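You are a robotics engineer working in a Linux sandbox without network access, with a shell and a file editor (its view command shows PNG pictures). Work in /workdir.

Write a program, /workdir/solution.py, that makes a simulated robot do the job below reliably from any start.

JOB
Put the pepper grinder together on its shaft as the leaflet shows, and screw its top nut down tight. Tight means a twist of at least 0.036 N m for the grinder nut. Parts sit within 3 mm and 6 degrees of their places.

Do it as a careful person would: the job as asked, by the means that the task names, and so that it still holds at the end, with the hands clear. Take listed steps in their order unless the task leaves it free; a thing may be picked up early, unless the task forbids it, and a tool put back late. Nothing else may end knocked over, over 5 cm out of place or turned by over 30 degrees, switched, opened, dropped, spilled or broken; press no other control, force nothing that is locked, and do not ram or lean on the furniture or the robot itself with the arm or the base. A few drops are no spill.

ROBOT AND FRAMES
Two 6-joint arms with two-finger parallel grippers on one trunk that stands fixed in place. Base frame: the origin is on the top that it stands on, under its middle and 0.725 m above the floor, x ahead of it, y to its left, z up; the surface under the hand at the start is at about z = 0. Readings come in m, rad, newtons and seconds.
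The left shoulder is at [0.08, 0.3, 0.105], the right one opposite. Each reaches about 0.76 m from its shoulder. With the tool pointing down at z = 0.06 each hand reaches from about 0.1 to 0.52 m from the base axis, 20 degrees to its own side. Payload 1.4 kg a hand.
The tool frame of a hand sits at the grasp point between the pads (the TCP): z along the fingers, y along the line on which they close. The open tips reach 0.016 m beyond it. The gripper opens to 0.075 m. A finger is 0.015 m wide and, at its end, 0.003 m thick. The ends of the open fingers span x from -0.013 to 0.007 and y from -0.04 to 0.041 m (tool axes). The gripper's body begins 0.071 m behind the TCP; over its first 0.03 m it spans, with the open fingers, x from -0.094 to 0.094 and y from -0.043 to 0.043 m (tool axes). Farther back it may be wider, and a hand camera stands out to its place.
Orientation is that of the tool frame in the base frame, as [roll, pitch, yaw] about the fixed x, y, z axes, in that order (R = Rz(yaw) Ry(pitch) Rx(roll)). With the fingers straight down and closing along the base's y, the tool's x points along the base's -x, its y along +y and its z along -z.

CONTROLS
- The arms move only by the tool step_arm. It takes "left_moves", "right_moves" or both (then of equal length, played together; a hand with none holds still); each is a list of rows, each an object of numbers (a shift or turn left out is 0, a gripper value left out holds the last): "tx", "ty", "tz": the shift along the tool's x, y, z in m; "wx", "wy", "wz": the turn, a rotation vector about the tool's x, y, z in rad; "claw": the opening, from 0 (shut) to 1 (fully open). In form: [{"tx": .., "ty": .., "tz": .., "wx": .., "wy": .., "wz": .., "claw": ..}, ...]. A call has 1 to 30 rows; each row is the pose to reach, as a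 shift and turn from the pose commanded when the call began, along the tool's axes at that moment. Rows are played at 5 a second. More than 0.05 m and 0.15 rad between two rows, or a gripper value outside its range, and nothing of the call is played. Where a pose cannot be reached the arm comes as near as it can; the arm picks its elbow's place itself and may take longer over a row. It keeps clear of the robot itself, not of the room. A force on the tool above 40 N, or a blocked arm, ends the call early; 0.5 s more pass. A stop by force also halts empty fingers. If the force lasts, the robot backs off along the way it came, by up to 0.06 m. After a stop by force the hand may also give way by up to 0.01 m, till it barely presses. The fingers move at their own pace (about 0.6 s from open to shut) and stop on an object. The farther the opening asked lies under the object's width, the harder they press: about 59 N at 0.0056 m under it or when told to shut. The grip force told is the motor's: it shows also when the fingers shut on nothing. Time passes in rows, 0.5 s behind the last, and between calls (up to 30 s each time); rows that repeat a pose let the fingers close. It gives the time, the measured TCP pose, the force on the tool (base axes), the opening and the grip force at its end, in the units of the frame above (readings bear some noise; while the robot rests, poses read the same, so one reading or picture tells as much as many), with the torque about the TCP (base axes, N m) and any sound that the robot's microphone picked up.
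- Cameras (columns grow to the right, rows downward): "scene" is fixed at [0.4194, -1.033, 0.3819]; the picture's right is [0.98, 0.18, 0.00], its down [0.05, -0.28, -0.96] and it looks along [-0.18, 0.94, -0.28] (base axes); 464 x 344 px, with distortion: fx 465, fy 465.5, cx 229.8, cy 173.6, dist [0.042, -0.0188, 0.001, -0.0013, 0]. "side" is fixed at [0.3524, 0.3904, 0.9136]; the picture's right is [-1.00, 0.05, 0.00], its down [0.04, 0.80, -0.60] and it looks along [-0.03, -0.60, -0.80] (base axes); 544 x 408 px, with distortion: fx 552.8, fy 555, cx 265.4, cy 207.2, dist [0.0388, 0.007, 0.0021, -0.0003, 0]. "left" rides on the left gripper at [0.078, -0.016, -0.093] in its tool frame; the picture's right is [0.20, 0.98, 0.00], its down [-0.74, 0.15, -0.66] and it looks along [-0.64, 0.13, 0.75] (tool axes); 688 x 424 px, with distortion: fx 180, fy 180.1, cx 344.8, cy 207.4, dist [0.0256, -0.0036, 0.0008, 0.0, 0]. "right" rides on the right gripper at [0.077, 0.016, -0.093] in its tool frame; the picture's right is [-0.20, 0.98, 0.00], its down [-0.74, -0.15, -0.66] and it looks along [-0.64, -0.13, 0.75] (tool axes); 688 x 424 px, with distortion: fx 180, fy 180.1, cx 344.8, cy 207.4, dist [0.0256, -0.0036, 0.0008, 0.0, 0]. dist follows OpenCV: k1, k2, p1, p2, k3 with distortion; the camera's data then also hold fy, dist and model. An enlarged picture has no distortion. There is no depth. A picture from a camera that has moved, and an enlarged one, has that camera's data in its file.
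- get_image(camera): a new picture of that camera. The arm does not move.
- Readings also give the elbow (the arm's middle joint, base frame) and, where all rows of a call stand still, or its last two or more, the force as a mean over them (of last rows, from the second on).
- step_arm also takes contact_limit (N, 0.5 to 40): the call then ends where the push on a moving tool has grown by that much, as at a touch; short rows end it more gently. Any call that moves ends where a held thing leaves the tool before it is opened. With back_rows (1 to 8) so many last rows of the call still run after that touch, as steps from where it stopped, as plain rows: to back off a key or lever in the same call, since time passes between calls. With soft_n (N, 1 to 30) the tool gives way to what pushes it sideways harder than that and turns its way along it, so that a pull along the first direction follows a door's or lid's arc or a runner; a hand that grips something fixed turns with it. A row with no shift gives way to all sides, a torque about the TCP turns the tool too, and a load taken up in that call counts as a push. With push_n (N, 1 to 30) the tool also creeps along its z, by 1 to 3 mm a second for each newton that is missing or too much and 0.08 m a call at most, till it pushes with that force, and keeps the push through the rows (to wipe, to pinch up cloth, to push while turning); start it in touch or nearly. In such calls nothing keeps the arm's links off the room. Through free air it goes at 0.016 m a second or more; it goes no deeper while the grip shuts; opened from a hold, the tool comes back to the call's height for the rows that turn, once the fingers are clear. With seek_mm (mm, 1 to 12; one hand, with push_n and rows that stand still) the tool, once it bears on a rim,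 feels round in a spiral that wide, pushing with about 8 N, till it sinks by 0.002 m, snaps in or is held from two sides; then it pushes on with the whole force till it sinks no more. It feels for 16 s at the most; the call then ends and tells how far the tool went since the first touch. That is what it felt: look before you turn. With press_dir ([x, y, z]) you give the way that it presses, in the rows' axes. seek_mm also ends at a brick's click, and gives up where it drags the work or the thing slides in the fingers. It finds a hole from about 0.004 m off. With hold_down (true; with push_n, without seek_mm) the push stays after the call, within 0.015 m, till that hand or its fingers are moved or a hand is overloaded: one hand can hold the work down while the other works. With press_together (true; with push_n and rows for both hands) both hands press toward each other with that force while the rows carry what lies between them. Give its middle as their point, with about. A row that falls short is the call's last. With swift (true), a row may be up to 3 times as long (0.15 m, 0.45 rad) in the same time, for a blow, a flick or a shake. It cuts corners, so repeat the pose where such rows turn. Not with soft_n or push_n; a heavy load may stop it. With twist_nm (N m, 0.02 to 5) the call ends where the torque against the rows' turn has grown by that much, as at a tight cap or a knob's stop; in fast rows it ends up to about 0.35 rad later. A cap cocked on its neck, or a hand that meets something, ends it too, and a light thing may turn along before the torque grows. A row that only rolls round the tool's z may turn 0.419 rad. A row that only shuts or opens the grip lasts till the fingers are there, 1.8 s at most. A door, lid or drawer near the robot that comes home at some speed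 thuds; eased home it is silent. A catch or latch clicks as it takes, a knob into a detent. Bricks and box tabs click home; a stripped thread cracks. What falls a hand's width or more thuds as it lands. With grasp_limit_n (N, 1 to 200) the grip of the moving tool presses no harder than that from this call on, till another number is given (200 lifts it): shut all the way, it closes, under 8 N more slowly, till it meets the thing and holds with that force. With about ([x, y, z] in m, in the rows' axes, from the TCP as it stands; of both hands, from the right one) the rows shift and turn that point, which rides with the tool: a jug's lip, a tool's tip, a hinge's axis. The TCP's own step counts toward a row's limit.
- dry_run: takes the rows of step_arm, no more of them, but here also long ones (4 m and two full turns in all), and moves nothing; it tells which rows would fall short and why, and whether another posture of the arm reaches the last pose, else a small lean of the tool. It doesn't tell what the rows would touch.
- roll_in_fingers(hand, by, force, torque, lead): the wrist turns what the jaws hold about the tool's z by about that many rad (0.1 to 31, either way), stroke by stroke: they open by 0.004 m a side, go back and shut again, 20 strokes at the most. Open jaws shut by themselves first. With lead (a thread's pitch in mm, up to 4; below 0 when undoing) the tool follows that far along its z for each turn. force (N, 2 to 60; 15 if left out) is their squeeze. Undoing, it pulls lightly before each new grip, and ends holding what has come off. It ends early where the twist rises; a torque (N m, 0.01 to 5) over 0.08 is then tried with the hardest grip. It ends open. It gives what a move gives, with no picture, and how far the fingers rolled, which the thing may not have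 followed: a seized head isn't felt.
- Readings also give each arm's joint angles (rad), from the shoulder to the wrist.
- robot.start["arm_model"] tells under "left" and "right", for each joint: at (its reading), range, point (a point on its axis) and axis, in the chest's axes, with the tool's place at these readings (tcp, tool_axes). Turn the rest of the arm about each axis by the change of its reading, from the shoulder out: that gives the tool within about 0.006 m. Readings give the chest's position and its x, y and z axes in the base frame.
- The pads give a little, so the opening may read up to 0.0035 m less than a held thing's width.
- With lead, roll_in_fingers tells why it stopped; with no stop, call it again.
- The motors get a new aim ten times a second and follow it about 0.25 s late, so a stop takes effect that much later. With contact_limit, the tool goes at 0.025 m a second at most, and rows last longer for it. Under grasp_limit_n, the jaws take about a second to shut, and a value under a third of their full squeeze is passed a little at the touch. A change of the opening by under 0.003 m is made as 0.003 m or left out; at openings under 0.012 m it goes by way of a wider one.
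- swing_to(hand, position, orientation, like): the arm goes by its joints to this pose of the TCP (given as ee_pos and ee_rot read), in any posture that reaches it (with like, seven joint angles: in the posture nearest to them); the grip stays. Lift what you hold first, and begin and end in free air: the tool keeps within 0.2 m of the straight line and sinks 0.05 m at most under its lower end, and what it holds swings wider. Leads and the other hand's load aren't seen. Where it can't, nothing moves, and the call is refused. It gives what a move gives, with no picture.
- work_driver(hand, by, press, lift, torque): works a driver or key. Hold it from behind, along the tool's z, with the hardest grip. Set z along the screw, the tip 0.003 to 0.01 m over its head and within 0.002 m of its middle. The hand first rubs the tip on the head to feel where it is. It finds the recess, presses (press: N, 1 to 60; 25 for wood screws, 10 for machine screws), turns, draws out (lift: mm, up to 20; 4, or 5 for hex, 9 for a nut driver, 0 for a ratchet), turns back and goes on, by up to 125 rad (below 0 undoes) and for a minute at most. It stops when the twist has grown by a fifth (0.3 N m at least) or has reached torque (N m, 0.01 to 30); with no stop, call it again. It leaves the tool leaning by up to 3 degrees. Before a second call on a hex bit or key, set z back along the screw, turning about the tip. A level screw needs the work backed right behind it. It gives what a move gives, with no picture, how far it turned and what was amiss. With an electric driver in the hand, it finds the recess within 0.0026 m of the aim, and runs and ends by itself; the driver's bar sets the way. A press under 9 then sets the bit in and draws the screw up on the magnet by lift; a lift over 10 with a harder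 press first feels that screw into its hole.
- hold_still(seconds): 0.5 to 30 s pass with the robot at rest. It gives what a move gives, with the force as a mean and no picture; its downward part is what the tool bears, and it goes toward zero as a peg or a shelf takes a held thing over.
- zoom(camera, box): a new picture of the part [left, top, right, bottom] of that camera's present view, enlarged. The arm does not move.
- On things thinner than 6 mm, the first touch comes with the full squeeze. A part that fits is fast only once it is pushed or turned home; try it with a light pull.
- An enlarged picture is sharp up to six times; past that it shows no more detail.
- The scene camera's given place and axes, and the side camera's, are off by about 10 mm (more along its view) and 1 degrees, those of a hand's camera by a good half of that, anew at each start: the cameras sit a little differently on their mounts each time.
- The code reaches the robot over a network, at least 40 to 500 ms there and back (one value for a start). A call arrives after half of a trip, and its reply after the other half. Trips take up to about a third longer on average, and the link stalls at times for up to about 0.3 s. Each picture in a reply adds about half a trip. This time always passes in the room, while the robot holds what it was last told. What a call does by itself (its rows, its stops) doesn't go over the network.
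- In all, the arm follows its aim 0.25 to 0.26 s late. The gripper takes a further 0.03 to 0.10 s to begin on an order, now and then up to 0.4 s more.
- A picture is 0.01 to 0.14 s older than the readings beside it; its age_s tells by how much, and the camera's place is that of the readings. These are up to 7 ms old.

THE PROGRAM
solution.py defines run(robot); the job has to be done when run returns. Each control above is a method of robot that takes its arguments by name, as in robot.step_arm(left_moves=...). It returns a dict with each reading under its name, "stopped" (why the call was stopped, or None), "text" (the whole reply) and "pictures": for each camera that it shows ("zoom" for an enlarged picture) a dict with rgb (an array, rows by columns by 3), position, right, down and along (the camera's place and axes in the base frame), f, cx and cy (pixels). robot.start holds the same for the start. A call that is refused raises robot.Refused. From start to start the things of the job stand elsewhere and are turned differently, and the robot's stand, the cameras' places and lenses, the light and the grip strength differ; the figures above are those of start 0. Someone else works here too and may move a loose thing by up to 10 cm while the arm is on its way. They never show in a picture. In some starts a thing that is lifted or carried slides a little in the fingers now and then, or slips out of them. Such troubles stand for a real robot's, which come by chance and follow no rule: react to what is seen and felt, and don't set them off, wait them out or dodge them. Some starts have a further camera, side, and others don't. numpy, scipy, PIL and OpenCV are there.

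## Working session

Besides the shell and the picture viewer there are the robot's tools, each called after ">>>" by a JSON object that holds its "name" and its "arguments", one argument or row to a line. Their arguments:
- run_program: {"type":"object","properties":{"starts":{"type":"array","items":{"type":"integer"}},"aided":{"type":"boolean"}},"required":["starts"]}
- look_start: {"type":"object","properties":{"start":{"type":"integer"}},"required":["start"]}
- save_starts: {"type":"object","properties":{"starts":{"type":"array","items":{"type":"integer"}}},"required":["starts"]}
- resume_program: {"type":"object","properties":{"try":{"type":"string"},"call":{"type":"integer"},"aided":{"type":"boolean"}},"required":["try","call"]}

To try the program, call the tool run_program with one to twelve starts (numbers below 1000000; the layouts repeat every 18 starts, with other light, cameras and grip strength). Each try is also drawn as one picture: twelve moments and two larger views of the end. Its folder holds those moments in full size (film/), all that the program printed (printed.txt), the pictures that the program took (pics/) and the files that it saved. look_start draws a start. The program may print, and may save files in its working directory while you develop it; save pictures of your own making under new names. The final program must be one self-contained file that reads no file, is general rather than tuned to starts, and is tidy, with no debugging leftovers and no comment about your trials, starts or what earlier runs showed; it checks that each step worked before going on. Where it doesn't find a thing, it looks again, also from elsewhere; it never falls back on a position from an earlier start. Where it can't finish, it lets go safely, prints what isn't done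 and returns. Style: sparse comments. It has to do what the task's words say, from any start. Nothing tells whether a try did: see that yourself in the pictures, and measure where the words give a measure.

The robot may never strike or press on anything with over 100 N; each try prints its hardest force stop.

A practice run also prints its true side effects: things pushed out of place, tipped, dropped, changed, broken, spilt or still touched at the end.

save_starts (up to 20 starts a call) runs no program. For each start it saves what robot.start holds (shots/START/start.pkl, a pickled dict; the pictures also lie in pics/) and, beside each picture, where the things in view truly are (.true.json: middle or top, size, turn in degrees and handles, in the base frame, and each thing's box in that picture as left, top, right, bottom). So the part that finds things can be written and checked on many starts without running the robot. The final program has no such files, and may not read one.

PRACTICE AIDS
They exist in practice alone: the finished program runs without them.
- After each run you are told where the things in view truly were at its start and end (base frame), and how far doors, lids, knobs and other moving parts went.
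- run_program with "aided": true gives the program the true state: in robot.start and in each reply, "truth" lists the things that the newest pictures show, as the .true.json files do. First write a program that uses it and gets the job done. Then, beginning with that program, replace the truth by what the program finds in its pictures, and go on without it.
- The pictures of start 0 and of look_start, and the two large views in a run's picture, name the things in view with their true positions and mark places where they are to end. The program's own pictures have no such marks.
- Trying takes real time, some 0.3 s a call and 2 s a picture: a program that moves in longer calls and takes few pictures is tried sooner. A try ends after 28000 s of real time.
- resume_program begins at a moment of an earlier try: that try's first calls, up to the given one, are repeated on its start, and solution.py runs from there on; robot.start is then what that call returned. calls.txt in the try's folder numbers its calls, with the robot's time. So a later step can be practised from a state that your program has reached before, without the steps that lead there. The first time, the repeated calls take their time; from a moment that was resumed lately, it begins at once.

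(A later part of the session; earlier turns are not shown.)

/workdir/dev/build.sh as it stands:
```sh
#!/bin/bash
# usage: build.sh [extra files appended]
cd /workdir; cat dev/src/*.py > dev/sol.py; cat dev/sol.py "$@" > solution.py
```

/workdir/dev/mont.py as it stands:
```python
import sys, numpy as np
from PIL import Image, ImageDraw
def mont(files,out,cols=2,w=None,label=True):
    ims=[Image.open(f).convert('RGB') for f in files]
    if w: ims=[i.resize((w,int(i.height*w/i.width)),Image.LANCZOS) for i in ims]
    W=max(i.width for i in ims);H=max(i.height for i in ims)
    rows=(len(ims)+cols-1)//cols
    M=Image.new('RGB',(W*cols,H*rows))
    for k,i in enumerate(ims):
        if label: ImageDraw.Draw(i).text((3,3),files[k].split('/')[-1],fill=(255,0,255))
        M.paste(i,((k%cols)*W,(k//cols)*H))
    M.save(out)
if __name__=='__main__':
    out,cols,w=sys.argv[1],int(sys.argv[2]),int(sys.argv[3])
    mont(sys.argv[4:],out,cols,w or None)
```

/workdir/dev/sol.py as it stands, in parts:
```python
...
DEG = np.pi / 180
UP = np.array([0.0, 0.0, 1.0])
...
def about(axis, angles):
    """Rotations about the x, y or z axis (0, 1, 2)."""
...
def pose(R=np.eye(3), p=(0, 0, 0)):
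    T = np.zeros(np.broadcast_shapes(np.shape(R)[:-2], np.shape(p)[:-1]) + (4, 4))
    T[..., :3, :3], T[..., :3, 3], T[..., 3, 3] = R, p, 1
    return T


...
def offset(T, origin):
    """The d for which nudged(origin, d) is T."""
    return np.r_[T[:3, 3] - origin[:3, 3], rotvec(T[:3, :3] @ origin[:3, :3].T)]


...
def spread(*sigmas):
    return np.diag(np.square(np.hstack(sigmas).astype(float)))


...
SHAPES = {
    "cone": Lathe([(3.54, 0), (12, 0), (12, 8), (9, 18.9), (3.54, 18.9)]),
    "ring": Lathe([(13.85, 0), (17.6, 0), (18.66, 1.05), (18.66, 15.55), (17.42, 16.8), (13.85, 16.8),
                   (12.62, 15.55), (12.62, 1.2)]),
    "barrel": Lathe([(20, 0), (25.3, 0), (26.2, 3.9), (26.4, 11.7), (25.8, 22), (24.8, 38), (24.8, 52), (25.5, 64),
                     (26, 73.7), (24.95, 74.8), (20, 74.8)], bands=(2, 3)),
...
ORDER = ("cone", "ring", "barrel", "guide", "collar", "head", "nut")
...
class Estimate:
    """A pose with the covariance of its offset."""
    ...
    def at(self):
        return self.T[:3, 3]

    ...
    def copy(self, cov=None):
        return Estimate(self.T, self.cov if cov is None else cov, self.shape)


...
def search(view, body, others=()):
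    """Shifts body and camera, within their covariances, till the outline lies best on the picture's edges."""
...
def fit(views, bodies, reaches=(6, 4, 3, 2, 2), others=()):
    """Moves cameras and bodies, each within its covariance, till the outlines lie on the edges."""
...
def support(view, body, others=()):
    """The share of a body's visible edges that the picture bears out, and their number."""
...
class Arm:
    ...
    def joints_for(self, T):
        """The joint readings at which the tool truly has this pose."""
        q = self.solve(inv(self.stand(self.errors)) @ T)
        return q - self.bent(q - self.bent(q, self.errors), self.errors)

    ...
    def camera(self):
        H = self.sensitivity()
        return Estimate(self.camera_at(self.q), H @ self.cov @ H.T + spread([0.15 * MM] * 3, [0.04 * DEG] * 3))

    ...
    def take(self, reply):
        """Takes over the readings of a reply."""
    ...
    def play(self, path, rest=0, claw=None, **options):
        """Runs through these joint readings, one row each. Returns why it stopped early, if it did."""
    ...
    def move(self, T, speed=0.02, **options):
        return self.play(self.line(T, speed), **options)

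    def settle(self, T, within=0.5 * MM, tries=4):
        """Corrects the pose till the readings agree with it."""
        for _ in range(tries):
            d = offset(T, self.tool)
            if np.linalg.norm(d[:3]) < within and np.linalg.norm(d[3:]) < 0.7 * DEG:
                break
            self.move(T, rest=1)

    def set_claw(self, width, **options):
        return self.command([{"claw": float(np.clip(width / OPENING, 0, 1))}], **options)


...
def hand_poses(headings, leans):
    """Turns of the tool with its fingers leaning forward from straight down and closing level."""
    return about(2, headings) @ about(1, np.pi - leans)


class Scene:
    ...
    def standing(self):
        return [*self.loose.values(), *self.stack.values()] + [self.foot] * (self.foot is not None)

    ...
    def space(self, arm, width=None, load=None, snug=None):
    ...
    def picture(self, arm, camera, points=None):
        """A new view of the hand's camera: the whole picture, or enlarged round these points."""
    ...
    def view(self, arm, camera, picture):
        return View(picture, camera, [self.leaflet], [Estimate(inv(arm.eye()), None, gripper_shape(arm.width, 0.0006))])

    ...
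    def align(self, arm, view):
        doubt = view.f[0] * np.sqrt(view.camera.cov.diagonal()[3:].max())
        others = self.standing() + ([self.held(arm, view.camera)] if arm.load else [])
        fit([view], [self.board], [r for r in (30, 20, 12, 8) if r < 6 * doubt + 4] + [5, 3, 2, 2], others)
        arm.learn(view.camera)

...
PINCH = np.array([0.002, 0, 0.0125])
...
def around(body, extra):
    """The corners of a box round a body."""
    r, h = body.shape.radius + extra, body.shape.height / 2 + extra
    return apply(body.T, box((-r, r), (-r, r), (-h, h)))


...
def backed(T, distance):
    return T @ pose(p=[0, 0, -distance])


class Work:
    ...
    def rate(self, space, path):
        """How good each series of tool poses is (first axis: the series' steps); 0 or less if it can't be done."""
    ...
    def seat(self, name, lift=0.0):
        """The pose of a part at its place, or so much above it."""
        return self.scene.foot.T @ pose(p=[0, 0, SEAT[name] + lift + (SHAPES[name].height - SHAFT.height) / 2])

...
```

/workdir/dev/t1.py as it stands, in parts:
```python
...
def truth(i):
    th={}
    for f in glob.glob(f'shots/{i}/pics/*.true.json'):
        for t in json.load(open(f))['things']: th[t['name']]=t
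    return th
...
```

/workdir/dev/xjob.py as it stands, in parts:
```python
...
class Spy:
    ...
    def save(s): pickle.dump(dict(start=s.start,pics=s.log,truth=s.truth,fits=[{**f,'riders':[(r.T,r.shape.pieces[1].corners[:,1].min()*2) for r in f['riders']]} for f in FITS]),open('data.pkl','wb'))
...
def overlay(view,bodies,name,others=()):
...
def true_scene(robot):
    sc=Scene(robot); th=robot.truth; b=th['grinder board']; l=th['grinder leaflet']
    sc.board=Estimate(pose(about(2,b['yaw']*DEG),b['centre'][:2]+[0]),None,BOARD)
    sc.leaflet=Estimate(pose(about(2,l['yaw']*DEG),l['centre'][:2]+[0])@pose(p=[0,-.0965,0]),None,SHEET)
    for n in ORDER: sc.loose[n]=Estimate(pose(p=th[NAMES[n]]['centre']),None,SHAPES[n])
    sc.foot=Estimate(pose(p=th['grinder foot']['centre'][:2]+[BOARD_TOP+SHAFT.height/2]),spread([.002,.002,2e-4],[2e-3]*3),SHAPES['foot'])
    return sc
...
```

```bash
cd /workdir; grep -v "     off" runs/011_start0/printed.txt | sed -n 12,140p | cut -c1-260; cd runs/011_start0; python ../../dev/mont.py ../../dev/m.png 5 400 o_*tip2* o_*seated* f_*scene*
```

```text
== cone turn 0.0 lean 45.0 score 1.0 0.8200000000000001 slide 0.012 plan s 0.29233622550964355 call 20
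   hover [ 370.04 -393.02   21.86] moved [-0.96 -1.02 -0.14] (0.7109736995895284, 257) truth [0.371, -0.392, 0.022]
   at [ 369.61 -393.09   21.76] moved [-0.44 -0.07 -0.1 ] (0.6962747794166834, 315) truth [0.371, -0.392, 0.022]
   width 0.0228 16.6
   in hand cone_lift d [-0.15  0.32  0.17] axis [ 0.24 -0.12 -0.24] (0.673802141052625, 280) sd [0.17 0.04 0.02 0.13 0.17 1.99]
   mount 0 0.8200000000000001 0.012
   in hand cone_tip0 d [-0.11 -0.    0.23] axis [-0.14 -0.17  0.14] (0.6168974327081407, 265) sd [0.17 0.04 0.03 0.14 0.17 1.99]
   cam [-0.78  0.35  1.59  0.04  0.15  0.25] foot [ 332.49 -163.5    79.68] [-0.04 -0.04 57.  ] (0.5345377420984923, 107) (0.7265409734312244, 398)
   part bottom rel tip [-0.36  1.76 12.92] axis [ 0.44 -0.19 57.  ]
   in hand cone_tip1 d [ 0.05  0.02 -0.09] axis [-0.02 -0.1   0.02] (0.6269962429535165, 274) sd [0.18 0.05 0.02 0.15 0.16 1.99]
   cam [ 0.54 -0.58  0.29 -0.02 -0.04 -0.08] foot [ 332.61 -163.23   79.63] [-0.06 -0.03 57.  ] (0.6521837696287393, 124) (0.7341486918790874, 407)
   part bottom rel tip [ 0.28 -1.33  3.48] axis [-0.19 -0.36 57.  ]
   in hand cone_tip2 d [-0.09 -0.    0.16] axis [-0.01  0.02  0.01] (0.6057723316613476, 280) sd [0.18 0.04 0.02 0.15 0.16 1.99]
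   cam [ 0.03  0.4  -0.03  0.04  0.01  0.02] foot [ 332.8  -163.34   79.6 ] [-0.07 -0.03 57.  ] (0.6279314542293575, 128) (0.731258334041631, 404)
   part bottom rel tip [0.49 0.16 3.37] axis [-0.26 -0.11 57.  ]
   probe [-0.39 -0.23 -0.36 -0.01  2.11  1.47] [0.1, 1.8, 1.9]
   entered None [-0.3  -0.23  0.03 -1.43  2.19  1.96] [0.1, 0.5, 1.5] call 58
   down None [-0.87 -0.35  0.36 -3.85  2.37  3.41] [-0.8, -0.1, 0.9]
   foot [ 334.02 -163.35   79.95] (0.633362721969941, 350)
   seated [-1.2   0.89  0.68] [-0.35  0.13 57.  ] (0.6816074273242613, 223) {'name': 'grinding cone', 'centre': [0.332, -0.162, 0.036], 'size': [0.024, 0.024, 0.019], 'yaw': 108.0, 'tilt': 0, 'foot_top_z': [0.026, 0.045]} [0.332, -0.163, 0.08] real 85.35713362
== ring turn 29.999999999999996 lean 45.0 score 0.9220390541970972 0.895 slide 0.007 plan s 0.28104639053344727 call 64
   hover [ 517.85 -272.33   21.67] moved [-0.15 -0.33  0.67] (0.7445081803075215, 700) truth [0.518, -0.272, 0.021]
   at [ 517.23 -272.54   20.5 ] moved [-0.62 -0.21 -1.17] (0.7317437448481671, 868) truth [0.518, -0.272, 0.021]
   width 0.0366 16.2
   in hand ring_lift d [ 0.07  0.14 -0.04] axis [ 0.18 -0.4  -0.18] (0.7367607043798086, 827) sd [0.15 0.08 0.03 0.08 0.09 1.99]
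   mount 1 0.895 0.007
   in hand ring_tip0 d [0.   0.02 0.13] axis [ 0.2   0.06 -0.2 ] (0.7405606257940051, 794) sd [0.13 0.11 0.03 0.08 0.09 1.99]
   cam [ 0.76  0.37  1.12 -0.07 -0.03 -0.02] foot [ 333.63 -163.23   79.96] [ 0.02 -0.01 57.  ] (0.6974073454240934, 107) (0.7356206180449446, 303)
   part bottom rel tip [ 0.84 -1.07 12.05] axis [-0.19 -0.15 57.  ]
   in hand ring_tip1 d [-0.02 -0.06  0.01] axis [-0.02 -0.09  0.02] (0.7124054025529674, 834) sd [0.13 0.11 0.03 0.08 0.09 1.99]
   cam [ 0.52 -0.88  0.08  0.05 -0.08 -0.07] foot [ 333.68 -162.7    79.93] [ 0.02 -0.   57.  ] (0.7279828395522185, 101) (0.7423571257370336, 334)
   part bottom rel tip [ 0.36 -1.43  3.17] axis [ 0.07  0.03 57.  ]
   in hand ring_tip2 d [ 0.05  0.02 -0.04] axis [-0.   -0.05  0.01] (0.733711945351217, 825) sd [0.13 0.11 0.03 0.08 0.09 1.99]
   cam [-0.04  0.26 -0.1   0.05 -0.    0.03] foot [ 333.92 -162.72   79.89] [ 0.03  0.   57.  ] (0.764193416361859, 101) (0.7223227370539183, 332)
   part bottom rel tip [-0.08  0.04  3.15] axis [ 0.19  0.04 57.  ]
   probe [-1.31  0.15  0.6   6.24 -0.31  0.67] [1.6, -0.1, -0.1]
   entered None [ 0.03  0.17 -0.05 -4.23  2.29 -1.83] [-0.2, -0.3, 0.5] call 98
   STOP 99 stopped in row 12 (right hand): the force on the tool changed by as much as was asked; the commanded pose now lies on the row's line, as far along as the tool got
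   down stopped in row 12 (right hand): the force on the tool changed by as much as was asked; the commanded pose now lies on the row's line, as far along as the tool got [  6.38   3.18  11.28  28.06 -31.33   8.82] [-0.5, -0.5, -2.0]
   foot [ 333.66 -162.69   79.65] (0.7398826158746367, 323)
   seated [ 0.52 -0.42  3.31] [ 0.94 -0.19 56.99] (0.10140089974306182, 544) {'name': 'grinding ring', 'centre': [0.336, -0.161, 0.046], 'size': [0.038, 0.038, 0.017], 'yaw': 90.0, 'tilt': 27, 'foot_top_z': [0.027, 0.065]} [0.332, -0.162, 0.08] real 136.867733
== barrel turn 0.0 lean 37.5 score 1.0 1.0 slide 0.0 plan s 0.3732337951660156 call 104
   hover [253.31 -75.05  49.08] moved [-1.69 -0.05 -0.92] (0.732112461403699, 631) truth [0.255, -0.075, 0.05]
   at [254.19 -75.83  48.62] moved [ 0.88 -0.78 -0.47] (0.6711485790168008, 416) truth [0.255, -0.075, 0.05]
   width 0.0508 16.6
   in hand barrel_lift d [-0.2  -0.38  0.22] axis [-0.34 -0.15  0.26] (0.5453320711937046, 436) sd [0.14 0.08 0.09 0.19 0.32 1.99]
   mount 0 1.0 0.0
   in hand barrel_tip0 d [ 0.33 -0.28 -0.19] axis [ 0.42 -0.16 -0.33] (0.5432481618669136, 454) sd [0.15 0.08 0.09 0.19 0.31 1.99]
   cam [ 0.53  0.76  1.07 -0.05  0.05  0.07] foot [ 333.38 -162.94   79.97] [-0.01 -0.01 57.  ] (0.5155290140864173, 23) (0.5913092078094365, 324)
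   part bottom rel tip [ 0.94  1.22 12.41] axis [-0.35 -0.15 57.  ]
   in hand barrel_tip1 d [ 0.01  0.17 -0.03] axis [-0.02  0.14  0.02] (0.547434174341287, 447) sd [0.14 0.09 0.08 0.19 0.29 1.99]
   cam [ 0.44 -0.4   0.4   0.02 -0.08 -0.06] foot [ 333.27 -162.8    79.96] [-0.01 -0.02 57.  ] (0.538894283335147, 25) (0.6125244466623544, 351)
   part bottom rel tip [0.03 0.03 4.52] axis [-0.27 -0.09 57.  ]
   in hand barrel_tip2 d [-0.01 -0.    0.01] axis [-0.    0.01  0.  ] (0.5499602826371477, 447) sd [0.14 0.09 0.09 0.19 0.29 1.99]
   cam [-0.08 -0.3   0.04 -0.03  0.04 -0.01] foot [ 333.31 -162.68   79.95] [-0.02 -0.02 57.  ] (0.5378980358079133, 23) (0.6139242509127777, 354)
   part bottom rel tip [-0.16 -0.33  3.28] axis [ 0.06 -0.02 57.  ]
   probe [-0.53 -0.03 -0.24 -3.    5.19 -2.22] [2.1, 0.2, 0.3]
   entered None [-0.04  0.09 -0.43 -1.29 -4.01 -1.13] [1.1, 0.9, 0.6] call 143
   STOP 144 stopped in row 12 (right hand): the force on the tool changed by as much as was asked; the commanded pose now lies on the row's line, as far along as the tool got
   down stopped in row 12 (right hand): the force on the tool changed by as much as was asked; the commanded pose now lies on the row's line, as far along as the tool got [  8.34  -1.44  11.17 -10.85 -49.06 -11.77] [-1.1, -3.0, -2.0]
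   foot [ 333.39 -164.13   79.64] (0.6494338826732531, 272)
   seated [-2.45  0.17 -0.12] [ 0.28  0.16 57.  ] (0.7277113474749783, 514) {'name': 'grinder barrel', 'centre': [0.33, -0.163, 0.064], 'size': [0.052, 0.052, 0.075], 'yaw': 106.0, 'tilt': 0, 'foot_top_z': [0.026, 0.101]} [0.332, -0.162, 0.08] real 195.3539757
== guide turn 29.999999999999996 lean 37.5 score 1.0 1.0 slide 0.0 plan s 0.4847404956817627 call 149
   hover [ 356.4  -278.74   19.63] moved [ 0.4  -0.74 -0.37] (0.7100785475974926, 652) truth [0.356, -0.278, 0.02]
   at [ 355.67 -278.88   19.5 ] moved [-0.73 -0.14 -0.13] (0.6735924753410019, 833) truth [0.356, -0.278, 0.02]
   width 0.0472 15.8
   in hand guide_lift d [ 0.02  0.46 -0.32] axis [-0.15 -0.04  0.11] (0.6804967536465205, 788) sd [0.17 0.07 0.05 0.06 0.07 1.99]
   mount 0 1.0 0.0
   in hand guide_tip0 d [-0.1  -0.01  0.14] axis [ 0.03  0.02 -0.02] (0.6777689161652769, 767) sd [0.17 0.08 0.05 0.07 0.07 1.99]
   cam [ 0.77 -0.03  0.62 -0.13  0.01 -0.01] foot [ 333.23 -163.94   79.74] [-0.01 -0.02 57.  ] (0.685743454309565, 101) (0.6497317584892663, 255)
   part bottom rel tip [ 0.05 -0.99 12.51] axis [ 0.1   0.14 57.  ]
   in hand guide_tip1 d [ 0.05 -0.02 -0.01] axis [-0.04 -0.06  0.03] (0.6687079580727868, 799) sd [0.18 0.08 0.05 0.06 0.06 1.99]
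   cam [ 0.68 -0.53 -0.38 -0.06  0.06 -0.06] foot [ 333.   -163.71   79.78] [-0.02 -0.01 57.  ] (0.6978521254105056, 71) (0.6487760815678604, 275)
   part bottom rel tip [1.71 0.01 3.79] axis [-0.02  0.06 57.  ]
   in hand guide_tip2 d [-0.01  0.01 -0.01] axis [ 0.02 -0.04 -0.01] (0.6885750398503554, 787) sd [0.17 0.08 0.05 0.06 0.06 1.99]
   cam [-0.18  0.38  0.31 -0.04  0.02  0.08] foot [ 333.28 -164.03   79.73] [-0.01 -0.03 57.  ] (0.7371172131929289, 67) (0.6689577040859366, 305)
   part bottom rel tip [-0.73  0.83  3.2 ] axis [-0.11 -0.02 57.  ]
   probe [ 0.27 -0.68  0.2  -0.31 -0.87  0.81] [0.3, 0.4, 1.2]
   entered None [ 0.34  0.15 -0.38 -1.28  0.74  1.82] [0.9, -0.2, 0.6] call 195
   down None [  7.09   3.59   8.73  15.64 -43.66  -3.38] [-2.0, -0.6, 10.0]
   foot [ 333.24 -162.76   79.71] (0.6703187180708733, 260)
   seated [-0.39  0.14  0.15] [ 0.26  0.27 57.  ] (0.7264652679889178, 459) {'name': 'shaft guide', 'centre': [0.332, -0.162, 0.1], 'size': [0.048, 0.048, 0.016], 'yaw': -130.0, 'tilt': 0, 'foot_top_z': [0.092, 0.108]} [0.333, -0.162, 0.08] real 259.9890961647
== collar turn 0.0 lean 37.5 score 1.0 1.0 slide 0.0 plan s 0.48787903785705566 call 201
   hover [373.77 -42.57  19.97] moved [-0.23 -0.57 -0.03] (0.7775196211912633, 323) truth [0.374, -0.042, 0.02]
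   at [374.4  -43.68  19.9 ] moved [ 0.64 -1.11 -0.07] (0.6934635381621184, 376) truth [0.374, -0.042, 0.02]
   width 0.0152 17.0
   in hand collar_lift d [-0.31  0.31  0.34] axis [ 0.17 -0.57 -0.12] (0.7037048119182276, 299) sd [0.21 0.04 0.06 0.22 0.17 1.99]
   mount 0 1.0 0.0
   in hand collar_tip0 d [ 0.02 -0.    0.  ] axis [-0.08  0.01  0.06] (0.7304401187026033, 298) sd [0.19 0.04 0.05 0.2  0.16 1.99]
   cam [-0.18 -0.06  1.05  0.09  0.09  0.15] foot [ 333.43 -162.8    79.53] [-0.02 -0.   57.  ] (0.5385852007062847, 111) (0.7547237179887575, 241)
   part bottom rel tip [-0.91  1.36 12.26] axis [ 0.3  -0.35 57.  ]
   in hand collar_tip1 d [ 0.    0.01 -0.02] axis [ 0.02  0.03 -0.02] (0.7196085060131726, 300) sd [0.19 0.04 0.05 0.2  0.16 1.99]
   cam [ 0.45 -0.23 -0.05  0.04  0.03 -0.07] foot [ 333.42 -162.53   79.46] [-0.03  0.01 57.  ] (0.5563131367315303, 130) (0.7780653248134047, 258)
   part bottom rel tip [ 0.26 -0.24  3.06] axis [ 0.01  0.09 57.  ]
   in hand collar_tip2 d [ 0.01  0.01 -0.01] axis [ 0.01  0.02 -0.01] (0.7167529466856842, 303) sd [0.19 0.04 0.05 0.2  0.16 1.99]
   cam [ 0.45 -0.05 -0.05 -0.    0.   -0.06] foot [ 333.35 -162.44   79.38] [-0.04  0.02 57.  ] (0.5387258378447283, 129) (0.7647619781150713, 259)
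   part bottom rel tip [ 0.39 -0.34  3.31] axis [-0.01  0.11 57.  ]
   probe [ 0.36  0.53  0.84 -3.2   2.61 -2.7 ] [-0.7, -0.1, 0.5]
   entered None [ 0.7  -0.71 -0.06  0.29 -6.47 -0.43] [1.5, 1.3, 1.3] call 244
   down None [ 0.04  0.08  1.37  0.02 -4.93 -1.57] [-0.6, 0.6, 1.4]
   foot [ 334.09 -163.28   79.16] (0.6670027098094427, 239)
   seated [-0.84  0.53  0.11] [-0.08  0.28 57.  ] (0.6671047559685066, 257) {'name': 'drive collar', 'centre': [0.332, -0.162, 0.116], 'size': [0.016, 0.016, 0.016], 'yaw': -103.0, 'tilt': 0, 'foot_top_z': [0.108, 0.124]} [0.333, -0.162, 0.08] real 324.8176567
== head turn 45.0 lean 37.5 score 1.0 1.0 slide 0.0 plan s 0.42368650436401367 call 250
   hover [ 437.06 -181.81   27.83] moved [-0.94 -1.81 -0.17] (0.5995365644881047, 279) truth [0.438, -0.18, 0.028]
   at [ 436.06 -182.06   27.3 ] moved [-1.01 -0.24 -0.53] (0.5168186240620419, 351) truth [0.438, -0.18, 0.028]
   width 0.0495 16.0
   in hand head_lift d [-0.87  0.04  0.7 ] axis [ 1.87  1.15 -1.36] (0.5278010005072119, 335) sd [0.17 0.11 0.06 0.23 0.28 1.99]
   mount 0 1.0 0.0
   in hand head_tip0 d [-0.61  0.15  0.05] axis [ 1.76 -0.15 -1.19] (0.5960138182762503, 334) sd [0.13 0.1  0.05 0.22 0.24 1.99]
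   cam [ 0.67  0.46  0.78 -0.12 -0.05 -0.02] foot [ 333.96 -163.21   79.67] [ 0.03 -0.04 57.  ] (0.7396533111429545, 79) (0.7051022744731028, 220)
   part bottom rel tip [ 0.39  0.53 12.26] axis [-1.35 -1.47 56.96]
   in hand head_tip1 d [-0.12  0.02 -0.01] axis [ 0.39 -0.19 -0.25] (0.6209071104025258, 336) sd [0.12 0.09 0.05 0.21 0.22 1.99]
   cam [ 0.84 -0.32 -0.15 -0.07  0.04 -0.05] foot [ 333.6  -163.03   79.71] [ 0.01 -0.03 57.  ] (0.7379219075408523, 51) (0.7183742752071584, 300)
   part bottom rel tip [ 0.23 -0.48  3.53] axis [-0.44 -0.47 57.  ]
   in hand head_tip2 d [-0.02 -0.04 -0.01] axis [-0.03 -0.03  0.02] (0.6146423489176603, 327) sd [0.12 0.09 0.05 0.21 0.22 1.99]
   cam [ 0.24 -0.03 -0.16 -0.09  0.13 -0.03] foot [ 333.31 -163.07   79.76] [-0.   -0.04 57.  ] (0.6552671138012738, 49) (0.7251681265323842, 302)
   part bottom rel tip [ 0.78 -0.05  2.52] axis [ 0.19  0.02 57.  ]
   probe [-2.12 -0.18  0.08 -2.77  1.4   4.48] [2.2, 0.2, 1.9]
   entered None [ 0.2   0.47  0.61 -1.9  -6.05 -3.29] [0.4, -0.9, 1.8] call 292
   down None [ 2.05  0.65  1.23  1.47 -7.96 -4.73] [-0.6, -0.4, 4.0]
   foot [ 333.35 -162.74   79.73] (0.6022502856603429, 219)
   seated [-0.14 -0.63  0.98] [-1.25 -1.21 56.97] (0.7155360519541714, 203) {'name': 'grinder head', 'centre': [0.333, -0.162, 0.124], 'size': [0.052, 0.052, 0.031], 'yaw': -61.0, 'tilt': 0, 'foot_top_z': [0.108, 0.139]} [0.333, -0.162, 0.08] real 387.44758224
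== nut turn 45.0 lean 29.999999999999996 score 1.0 0.9769535503152642 slide 0.0 plan s 0.48357152938842773 call 298
   hover [ 280.88 -321.64   20.64] moved [-0.12 -1.64 -0.36] (0.6092759803621239, 282) truth [0.281, -0.32, 0.021]
   at [ 280.13 -321.76   20.59] moved [-0.75 -0.12 -0.05] (0.6780670538318277, 327) truth [0.281, -0.32, 0.021]
   width 0.0172 17.9
   in hand nut_lift d [-0.34  0.24  0.2 ] axis [-0.24  0.24  0.14] (0.6378468916821174, 273) sd [0.16 0.12 0.08 0.23 0.23 1.99]
   mount 0 0.955 0.003
   in hand nut_tip0 d [1.59 0.01 2.37] axis [-1.44 -0.48  0.88] (0.7051608861258617, 275) sd [0.18 0.14 0.09 0.21 0.22 1.99]
```

View /workdir/dev/m.png

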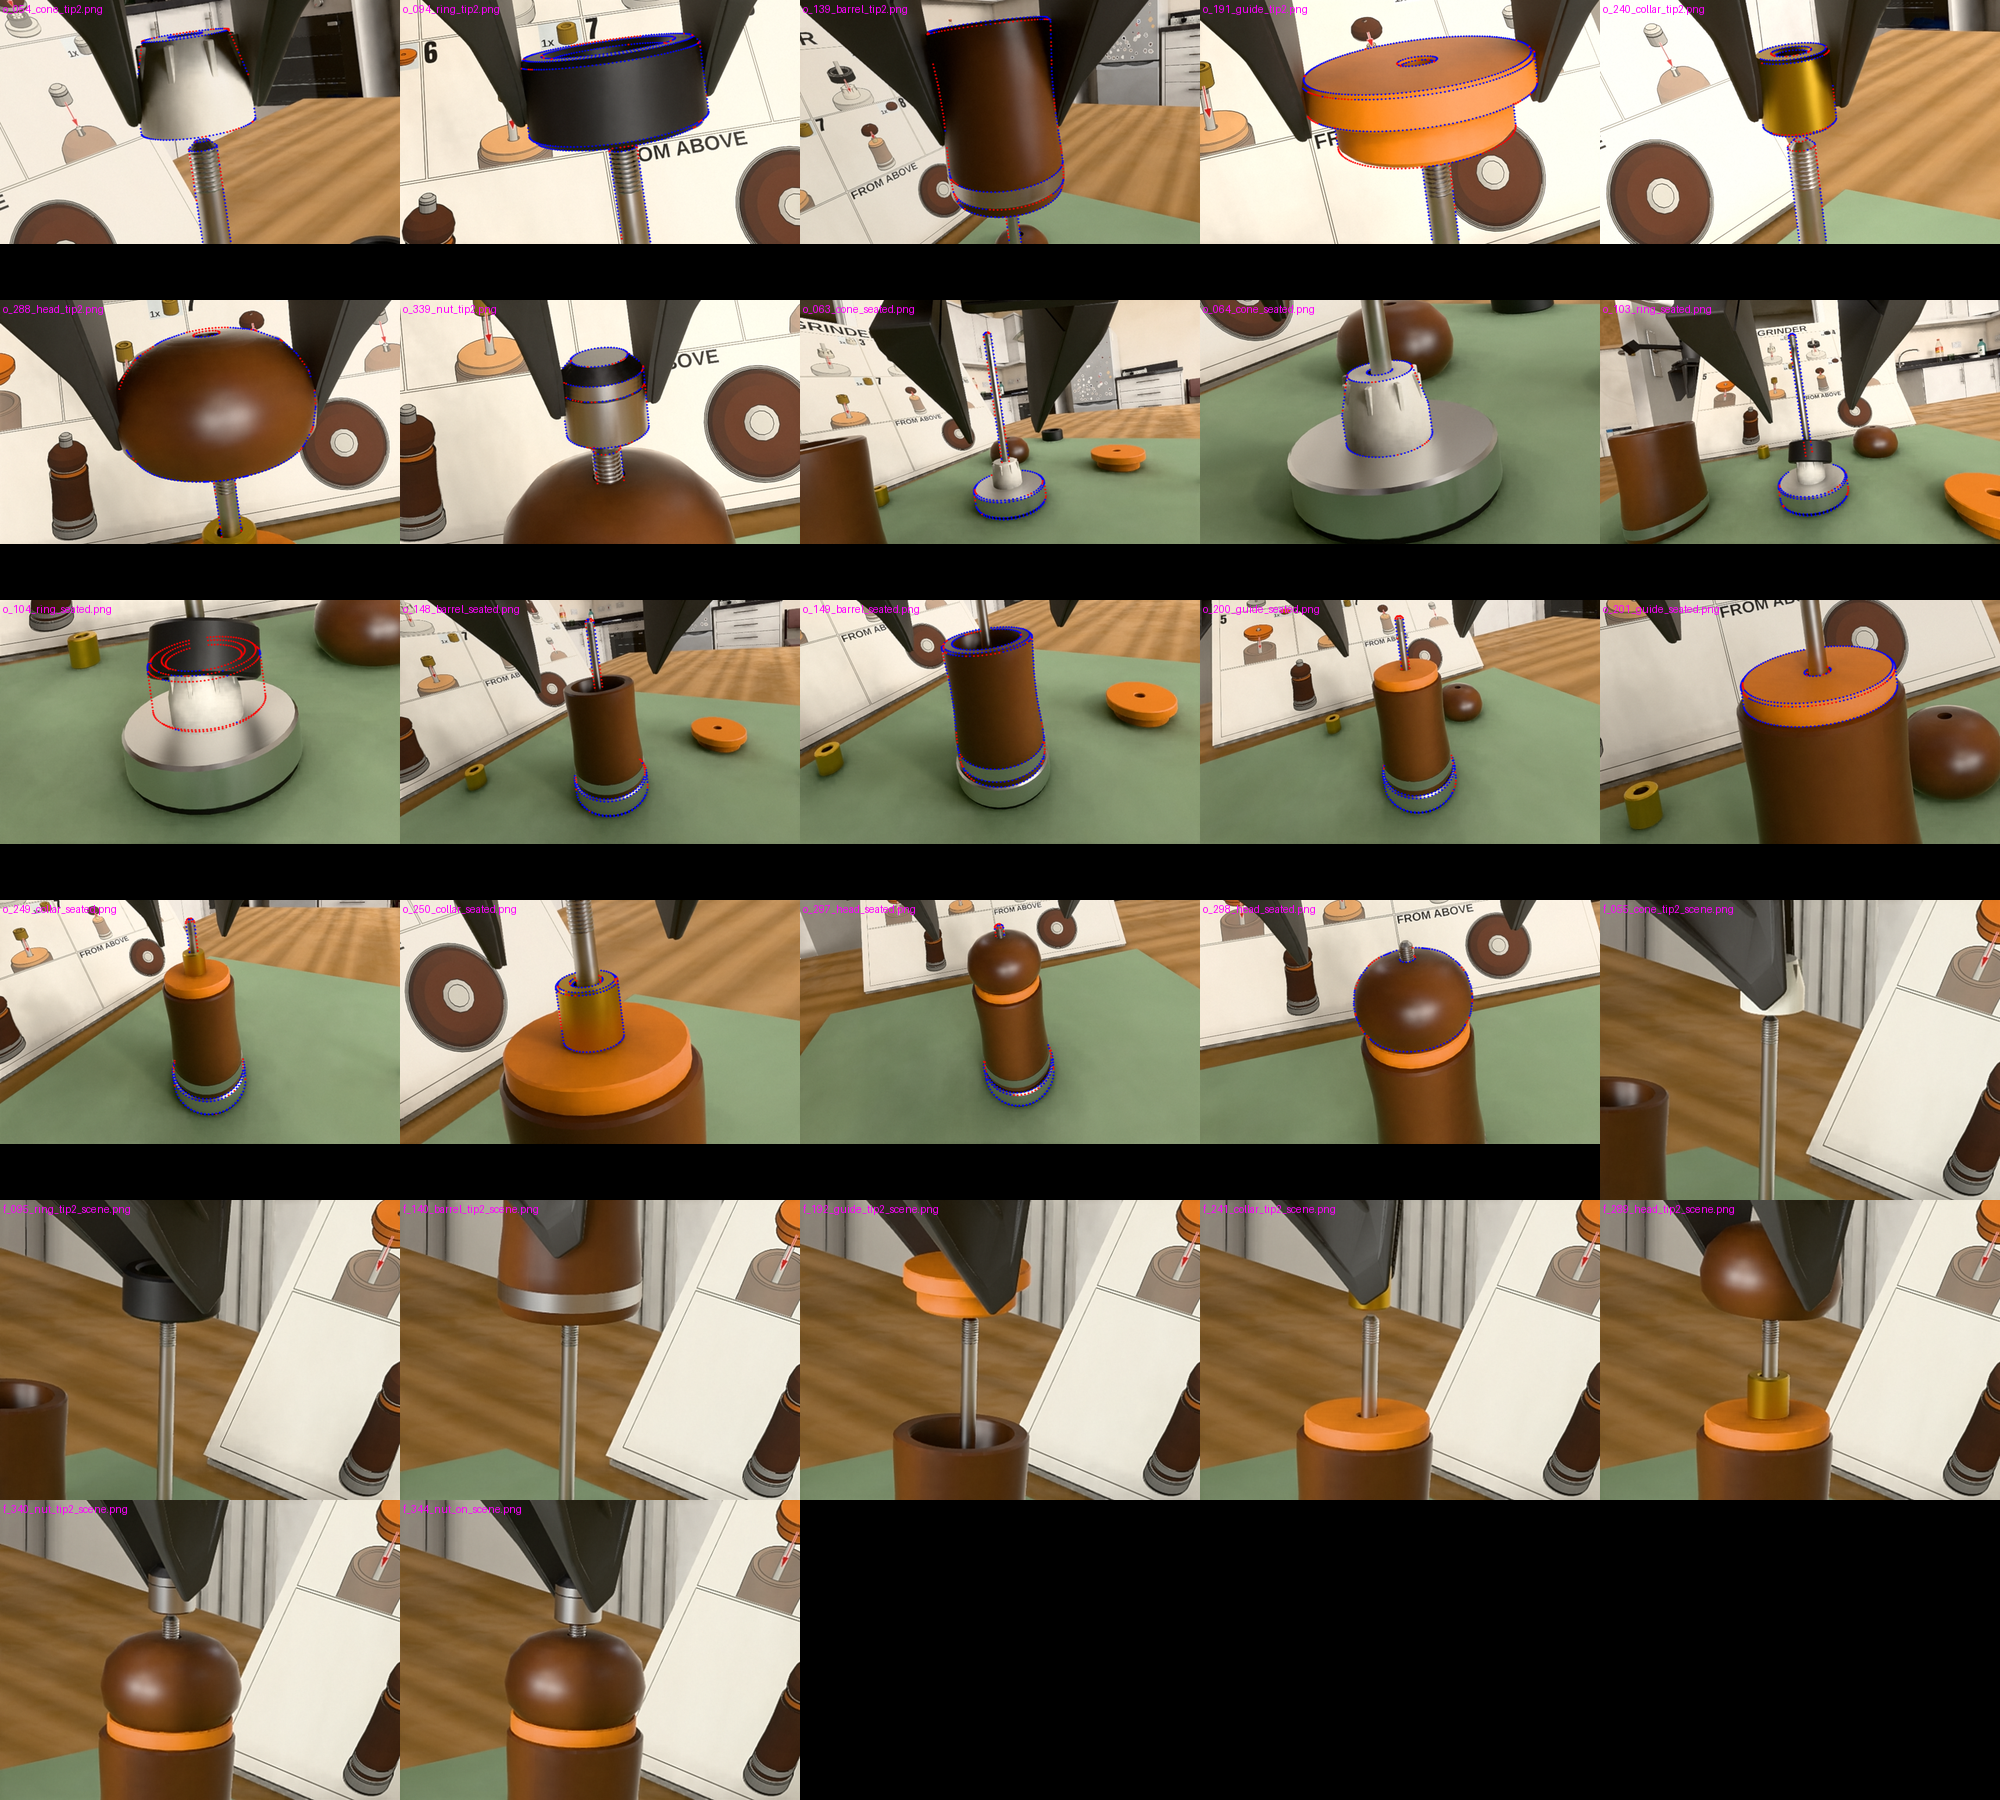

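```bash
cd /workdir
cat >> dev/xjob.py <<'EOF'
def rebuild(robot,path,upto):
    """state of an earlier try from its logged pictures"""
    D=pickle.load(open(path,'rb')); now=robot.start; robot.start=D['start']; robot.truth={t['name']:t for t in D['start']['truth']}
    sc=true_scene(robot); arm=sc.arms[0]; sc.loose={}; sc.align(arm,sc.view(arm,arm.camera(),arm.lens))
    for e in D['pics']:
        if e['n']<=upto and e['cam']=='right' and e['pic']['rgb'].shape[0]==424: arm.take(e['read']); sc.align(arm,sc.view(arm,arm.camera(),e['pic']))
    for a in sc.arms: a.take(now)
    return sc,D
EOF
cat > dev/exp5.py <<'EOF'
def run(robot):
    robot=Spy(robot)
    try: go(robot)
    finally: robot.save()
def go(robot):
    sc,D=rebuild(robot,'/workdir/runs/011_start0/data.pkl',343); w=Work(sc); arm=sc.arms[0]
    sc.foot.T=pose(p=[.334,-.1615,.08])
    for n in ORDER[:-1]: sc.stack[n]=Estimate(w.seat(n),None,SHAPES[n])
    def ov(view,bodies,others=()): overlay(view,bodies,f'o_{robot.n:03d}_{robot.tag}',others)
    nut=Estimate(w.seat('nut',.007),None,SHAPES['nut'])
    def see(tag):
        robot.tag=tag; cam=arm.camera(); cam.cov=None; z=sc.picture(arm,cam,around(nut,.012)); nut.cov=spread([.002]*3,[1*DEG]*3); search(z,nut,sc.standing()); fit([z],[nut],(5,3,2,2),sc.standing()); ov(z,[nut],sc.standing())
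        t=robot.truth['grinder nut']; f=robot.truth['grinder foot']
        print(tag,'nut',nut.at*1e3,nut.axis*57,'%.2f'%support(z,nut,sc.standing())[0],'| truth',t['centre'],t['yaw'],t['tilt'],'foot',f['centre'],f['yaw'],f['tilt'],'head',robot.truth['grinder head']['yaw'],'call',robot.n)
    see('on')
    lean=30*DEG; R=hand_poses(np.arange(-180,181,5)*DEG,lean); grips=pose(R,.001*UP-R@PINCH)
    sco=w.rate(sc.space(arm,.028),np.array([pose(p=nut.at)@grips]*2)); ok=np.flatnonzero(sco>.6); print('range',(ok*5-180))
    T=arm.tool; c=nut.at.copy(); h0=np.arctan2(-T[0,1],T[1,1]); print('heading',h0/DEG)
    lo,hi=(ok[0]*5-180)*DEG,(ok[-1]*5-180)*DEG
    def orbit(T,c,a,dz0,dz1,step=.1):
        n=int(abs(a)/step)+1
        return arm.joints_for(np.array([pose(p=c+(dz0+(dz1-dz0)*(k+1)/n)*UP)@pose(about(2,a*(k+1)/n))@pose(p=-c)@T for k in range(n)]))
    st=arm.play(orbit(T,c,lo-h0,0,0),rest=1); print('first',st,robot.last['right_force']); see('first')
    for k in range(26):
        arm.set_claw(.028)
        G=lambda h:pose(p=nut.at)@pose(hand_poses(h,lean),.001*UP-hand_poses(h,lean)@PINCH)
        if k<2: see(f'open{k}')
        arm.play(orbit(G(lo),nut.at,hi-lo,0,0,.13),rest=1); see(f'back{k}')
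        arm.settle(G(hi),within=.0007,tries=2); arm.set_claw(0,grasp_limit_n=10); T=arm.tool
        st=arm.play(orbit(T,nut.at,lo-hi,-.0015,-.002),rest=1); print('   stroke',st,robot.last['right_force'],robot.last['right_wrist_torque'],arm.width,arm.squeeze,offset(arm.tool,G(lo))*1e3)
    arm.set_claw(.035); see('end'); arm.move(backed(arm.tool,.05)); see('clear')
EOF
dev/build.sh dev/xjob.py dev/exp5.py; tail -5 runs/011_start0/calls.txt
```

```text
341 354.3 s zoom
342 356.3 s step_arm
343 357.7 s step_arm
344 357.8 s zoom
345 358.0 s zoom
```

>>> {"name": "resume_program", "arguments": {
  "try": "011_start0",
  "call": 343,
  "aided": true
}}

```text
start 0: the program ran to its end; ended at 721 s after 172 calls; force stops 0; side effects: none; picture: runs/012_start0/film.png
truly, at the start (base frame, m): grinding cone middle [0.371, -0.392, 0.022], turned 109.0 degrees; grinding ring middle [0.518, -0.272, 0.021], turned 83.0 degrees; grinder barrel middle [0.255, -0.075, 0.05], turned 110.0 degrees; shaft guide middle [0.356, -0.278, 0.02], turned -123.0 degrees; drive collar middle [0.374, -0.042, 0.02], turned -102.0 degrees; grinder head middle [0.438, -0.18, 0.028], turned -60.0 degrees; grinder nut middle [0.281, -0.32, 0.021], turned -179.0 degrees; grinder foot middle [0.332, -0.163, 0.08], turned -45.0 degrees; grinder board middle [0.325, -0.17, 0.006], turned -45.0 degrees; utility room door lever middle [0.416, 0.549, 0.296], turned to -0.0 degrees (shut 0.0, open 40.0); grinder leaflet middle [0.537, 0.018, 0.133], turned -47.0 degrees
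truly, at the end (base frame, m): grinding cone middle [0.325, -0.153, 0.036], turned 108.0 degrees; grinding ring middle [0.324, -0.153, 0.035], turned 76.0 degrees; grinder barrel middle [0.325, -0.153, 0.063], turned 105.0 degrees; shaft guide middle [0.325, -0.153, 0.1], turned -132.0 degrees; drive collar middle [0.325, -0.153, 0.116], turned -106.0 degrees; grinder head middle [0.325, -0.153, 0.123], turned -63.0 degrees; grinder nut middle [0.325, -0.153, 0.147], turned 158.0 degrees; grinder foot middle [0.325, -0.153, 0.08], turned -46.0 degrees; grinder board middle [0.325, -0.17, 0.006], turned -45.0 degrees; grinder leaflet middle [0.537, 0.018, 0.133], turned -47.0 degrees; utility room door lever middle [0.416, 0.549, 0.296], turned to -0.0 degrees (shut 0.0, open 40.0)
truly, parts that move: utility room door lever turns from 0 (shut) to 40 (open) degrees: -0 at the start, -0 to -0 on the way, -0 at the end
65.0 call 114
   stroke None [-0.3, -0.3, 5.2] [-0.05, 0.08, 0.07] 0.0175 10.6 [-1.5  -2.49 -1.16 -3.52  3.17  4.07]
back18 nut [ 330.64 -160.33  146.87] [-0.02  0.36 57.  ] 0.70 | truth [0.331, -0.16, 0.147] 119.0 0 foot [0.331, -0.16, 0.08] -87.0 0 head -103.0 call 119
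   stroke None [-1.6, -3.7, 0.8] [0.07, -0.07, 0.04] 0.0175 6.9 [-0.44 -0.25 -1.52 -7.84  4.78 12.63]
back19 nut [ 328.39 -159.85  146.93] [ 0.24  0.35 57.  ] 0.70 | truth [0.329, -0.159, 0.147] 112.0 0 foot [0.329, -0.159, 0.08] -93.0 0 head -109.0 call 126
   stroke None [-3.9, -3.2, -0.7] [0.05, 0.0, 0.09] 0.0175 11.2 [ 0.74 -0.58 -1.64 -6.91 -3.85 12.36]
back20 nut [ 326.36 -158.15  146.78] [-0.12  0.48 57.  ] 0.71 | truth [0.327, -0.158, 0.147] 48.0 0 foot [0.327, -0.158, 0.08] -157.0 0 head -173.0 call 132
   stroke None [-1.8, -3.8, 0.6] [0.03, 0.03, 0.07] 0.0175 10.6 [-1.96  0.91 -2.19  1.94  4.87 12.88]
back21 nut [ 320.9  -155.05  147.09] [-0.32  0.34 57.  ] 0.65 | truth [0.321, -0.154, 0.147] 24.0 0 foot [0.321, -0.154, 0.08] 179.0 0 head 162.0 call 139
   stroke None [-3.1, -2.7, 0.2] [-0.04, -0.04, 0.01] 0.0175 6.1 [  1.71  -0.19  -1.7    4.   -14.86   3.48]
back22 nut [ 324.48 -155.53  146.57] [-0.02  0.46 57.  ] 0.69 | truth [0.325, -0.155, 0.147] 4.0 0 foot [0.325, -0.155, 0.08] 159.0 0 head 143.0 call 146
   stroke None [-0.5, -1.7, -0.3] [0.02, -0.02, 0.02] 0.0172 10.3 [ 2.23 -2.39 -0.93 -5.17 -8.49 14.97]
back23 nut [ 323.98 -155.73  146.87] [-0.1   0.42 57.  ] 0.74 | truth [0.324, -0.155, 0.147] -25.0 0 foot [0.324, -0.155, 0.08] 130.0 0 head 114.0 call 153
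   stroke None [-2.7, -1.5, 0.4] [-0.03, 0.11, 0.06] 0.0175 12.6 [ 3.24  0.3  -1.38  0.1  -1.7   7.63]
back24 nut [ 325.76 -153.58  147.02] [ 0.14  0.4  57.  ] 0.75 | truth [0.326, -0.153, 0.147] -99.0 0 foot [0.326, -0.153, 0.08] 57.0 0 head 40.0 call 158
   stroke None [-0.7, -2.3, -0.8] [0.02, 0.06, 0.07] 0.0172 9.9 [ 0.88 -0.48 -0.94  0.64  0.54 15.04]
back25 nut [ 324.39 -151.74  146.75] [-0.04  0.34 57.  ] 0.71 | truth [0.325, -0.152, 0.147] -134.0 0 foot [0.325, -0.152, 0.08] 22.0 0 head 5.0 call 165
   stroke None [-1.4, -3.2, 0.3] [0.09, -0.03, 0.08] 0.0172 11.3 [  0.15  -1.99  -1.54  -6.63 -10.29   8.08]
end nut [ 324.16 -153.18  147.01] [ 0.55 -0.52 56.99] 0.77 | truth [0.325, -0.153, 0.147] 158.0 0 foot [0.325, -0.153, 0.08] -46.0 0 head -63.0 call 170
clear nut [ 324.73 -153.29  146.79] [ 0.02 -0.12 57.  ] 0.61 | truth [0.325, -0.153, 0.147] 158.0 0 foot [0.325, -0.153, 0.08] -46.0 0 head -63.0 call 172
```

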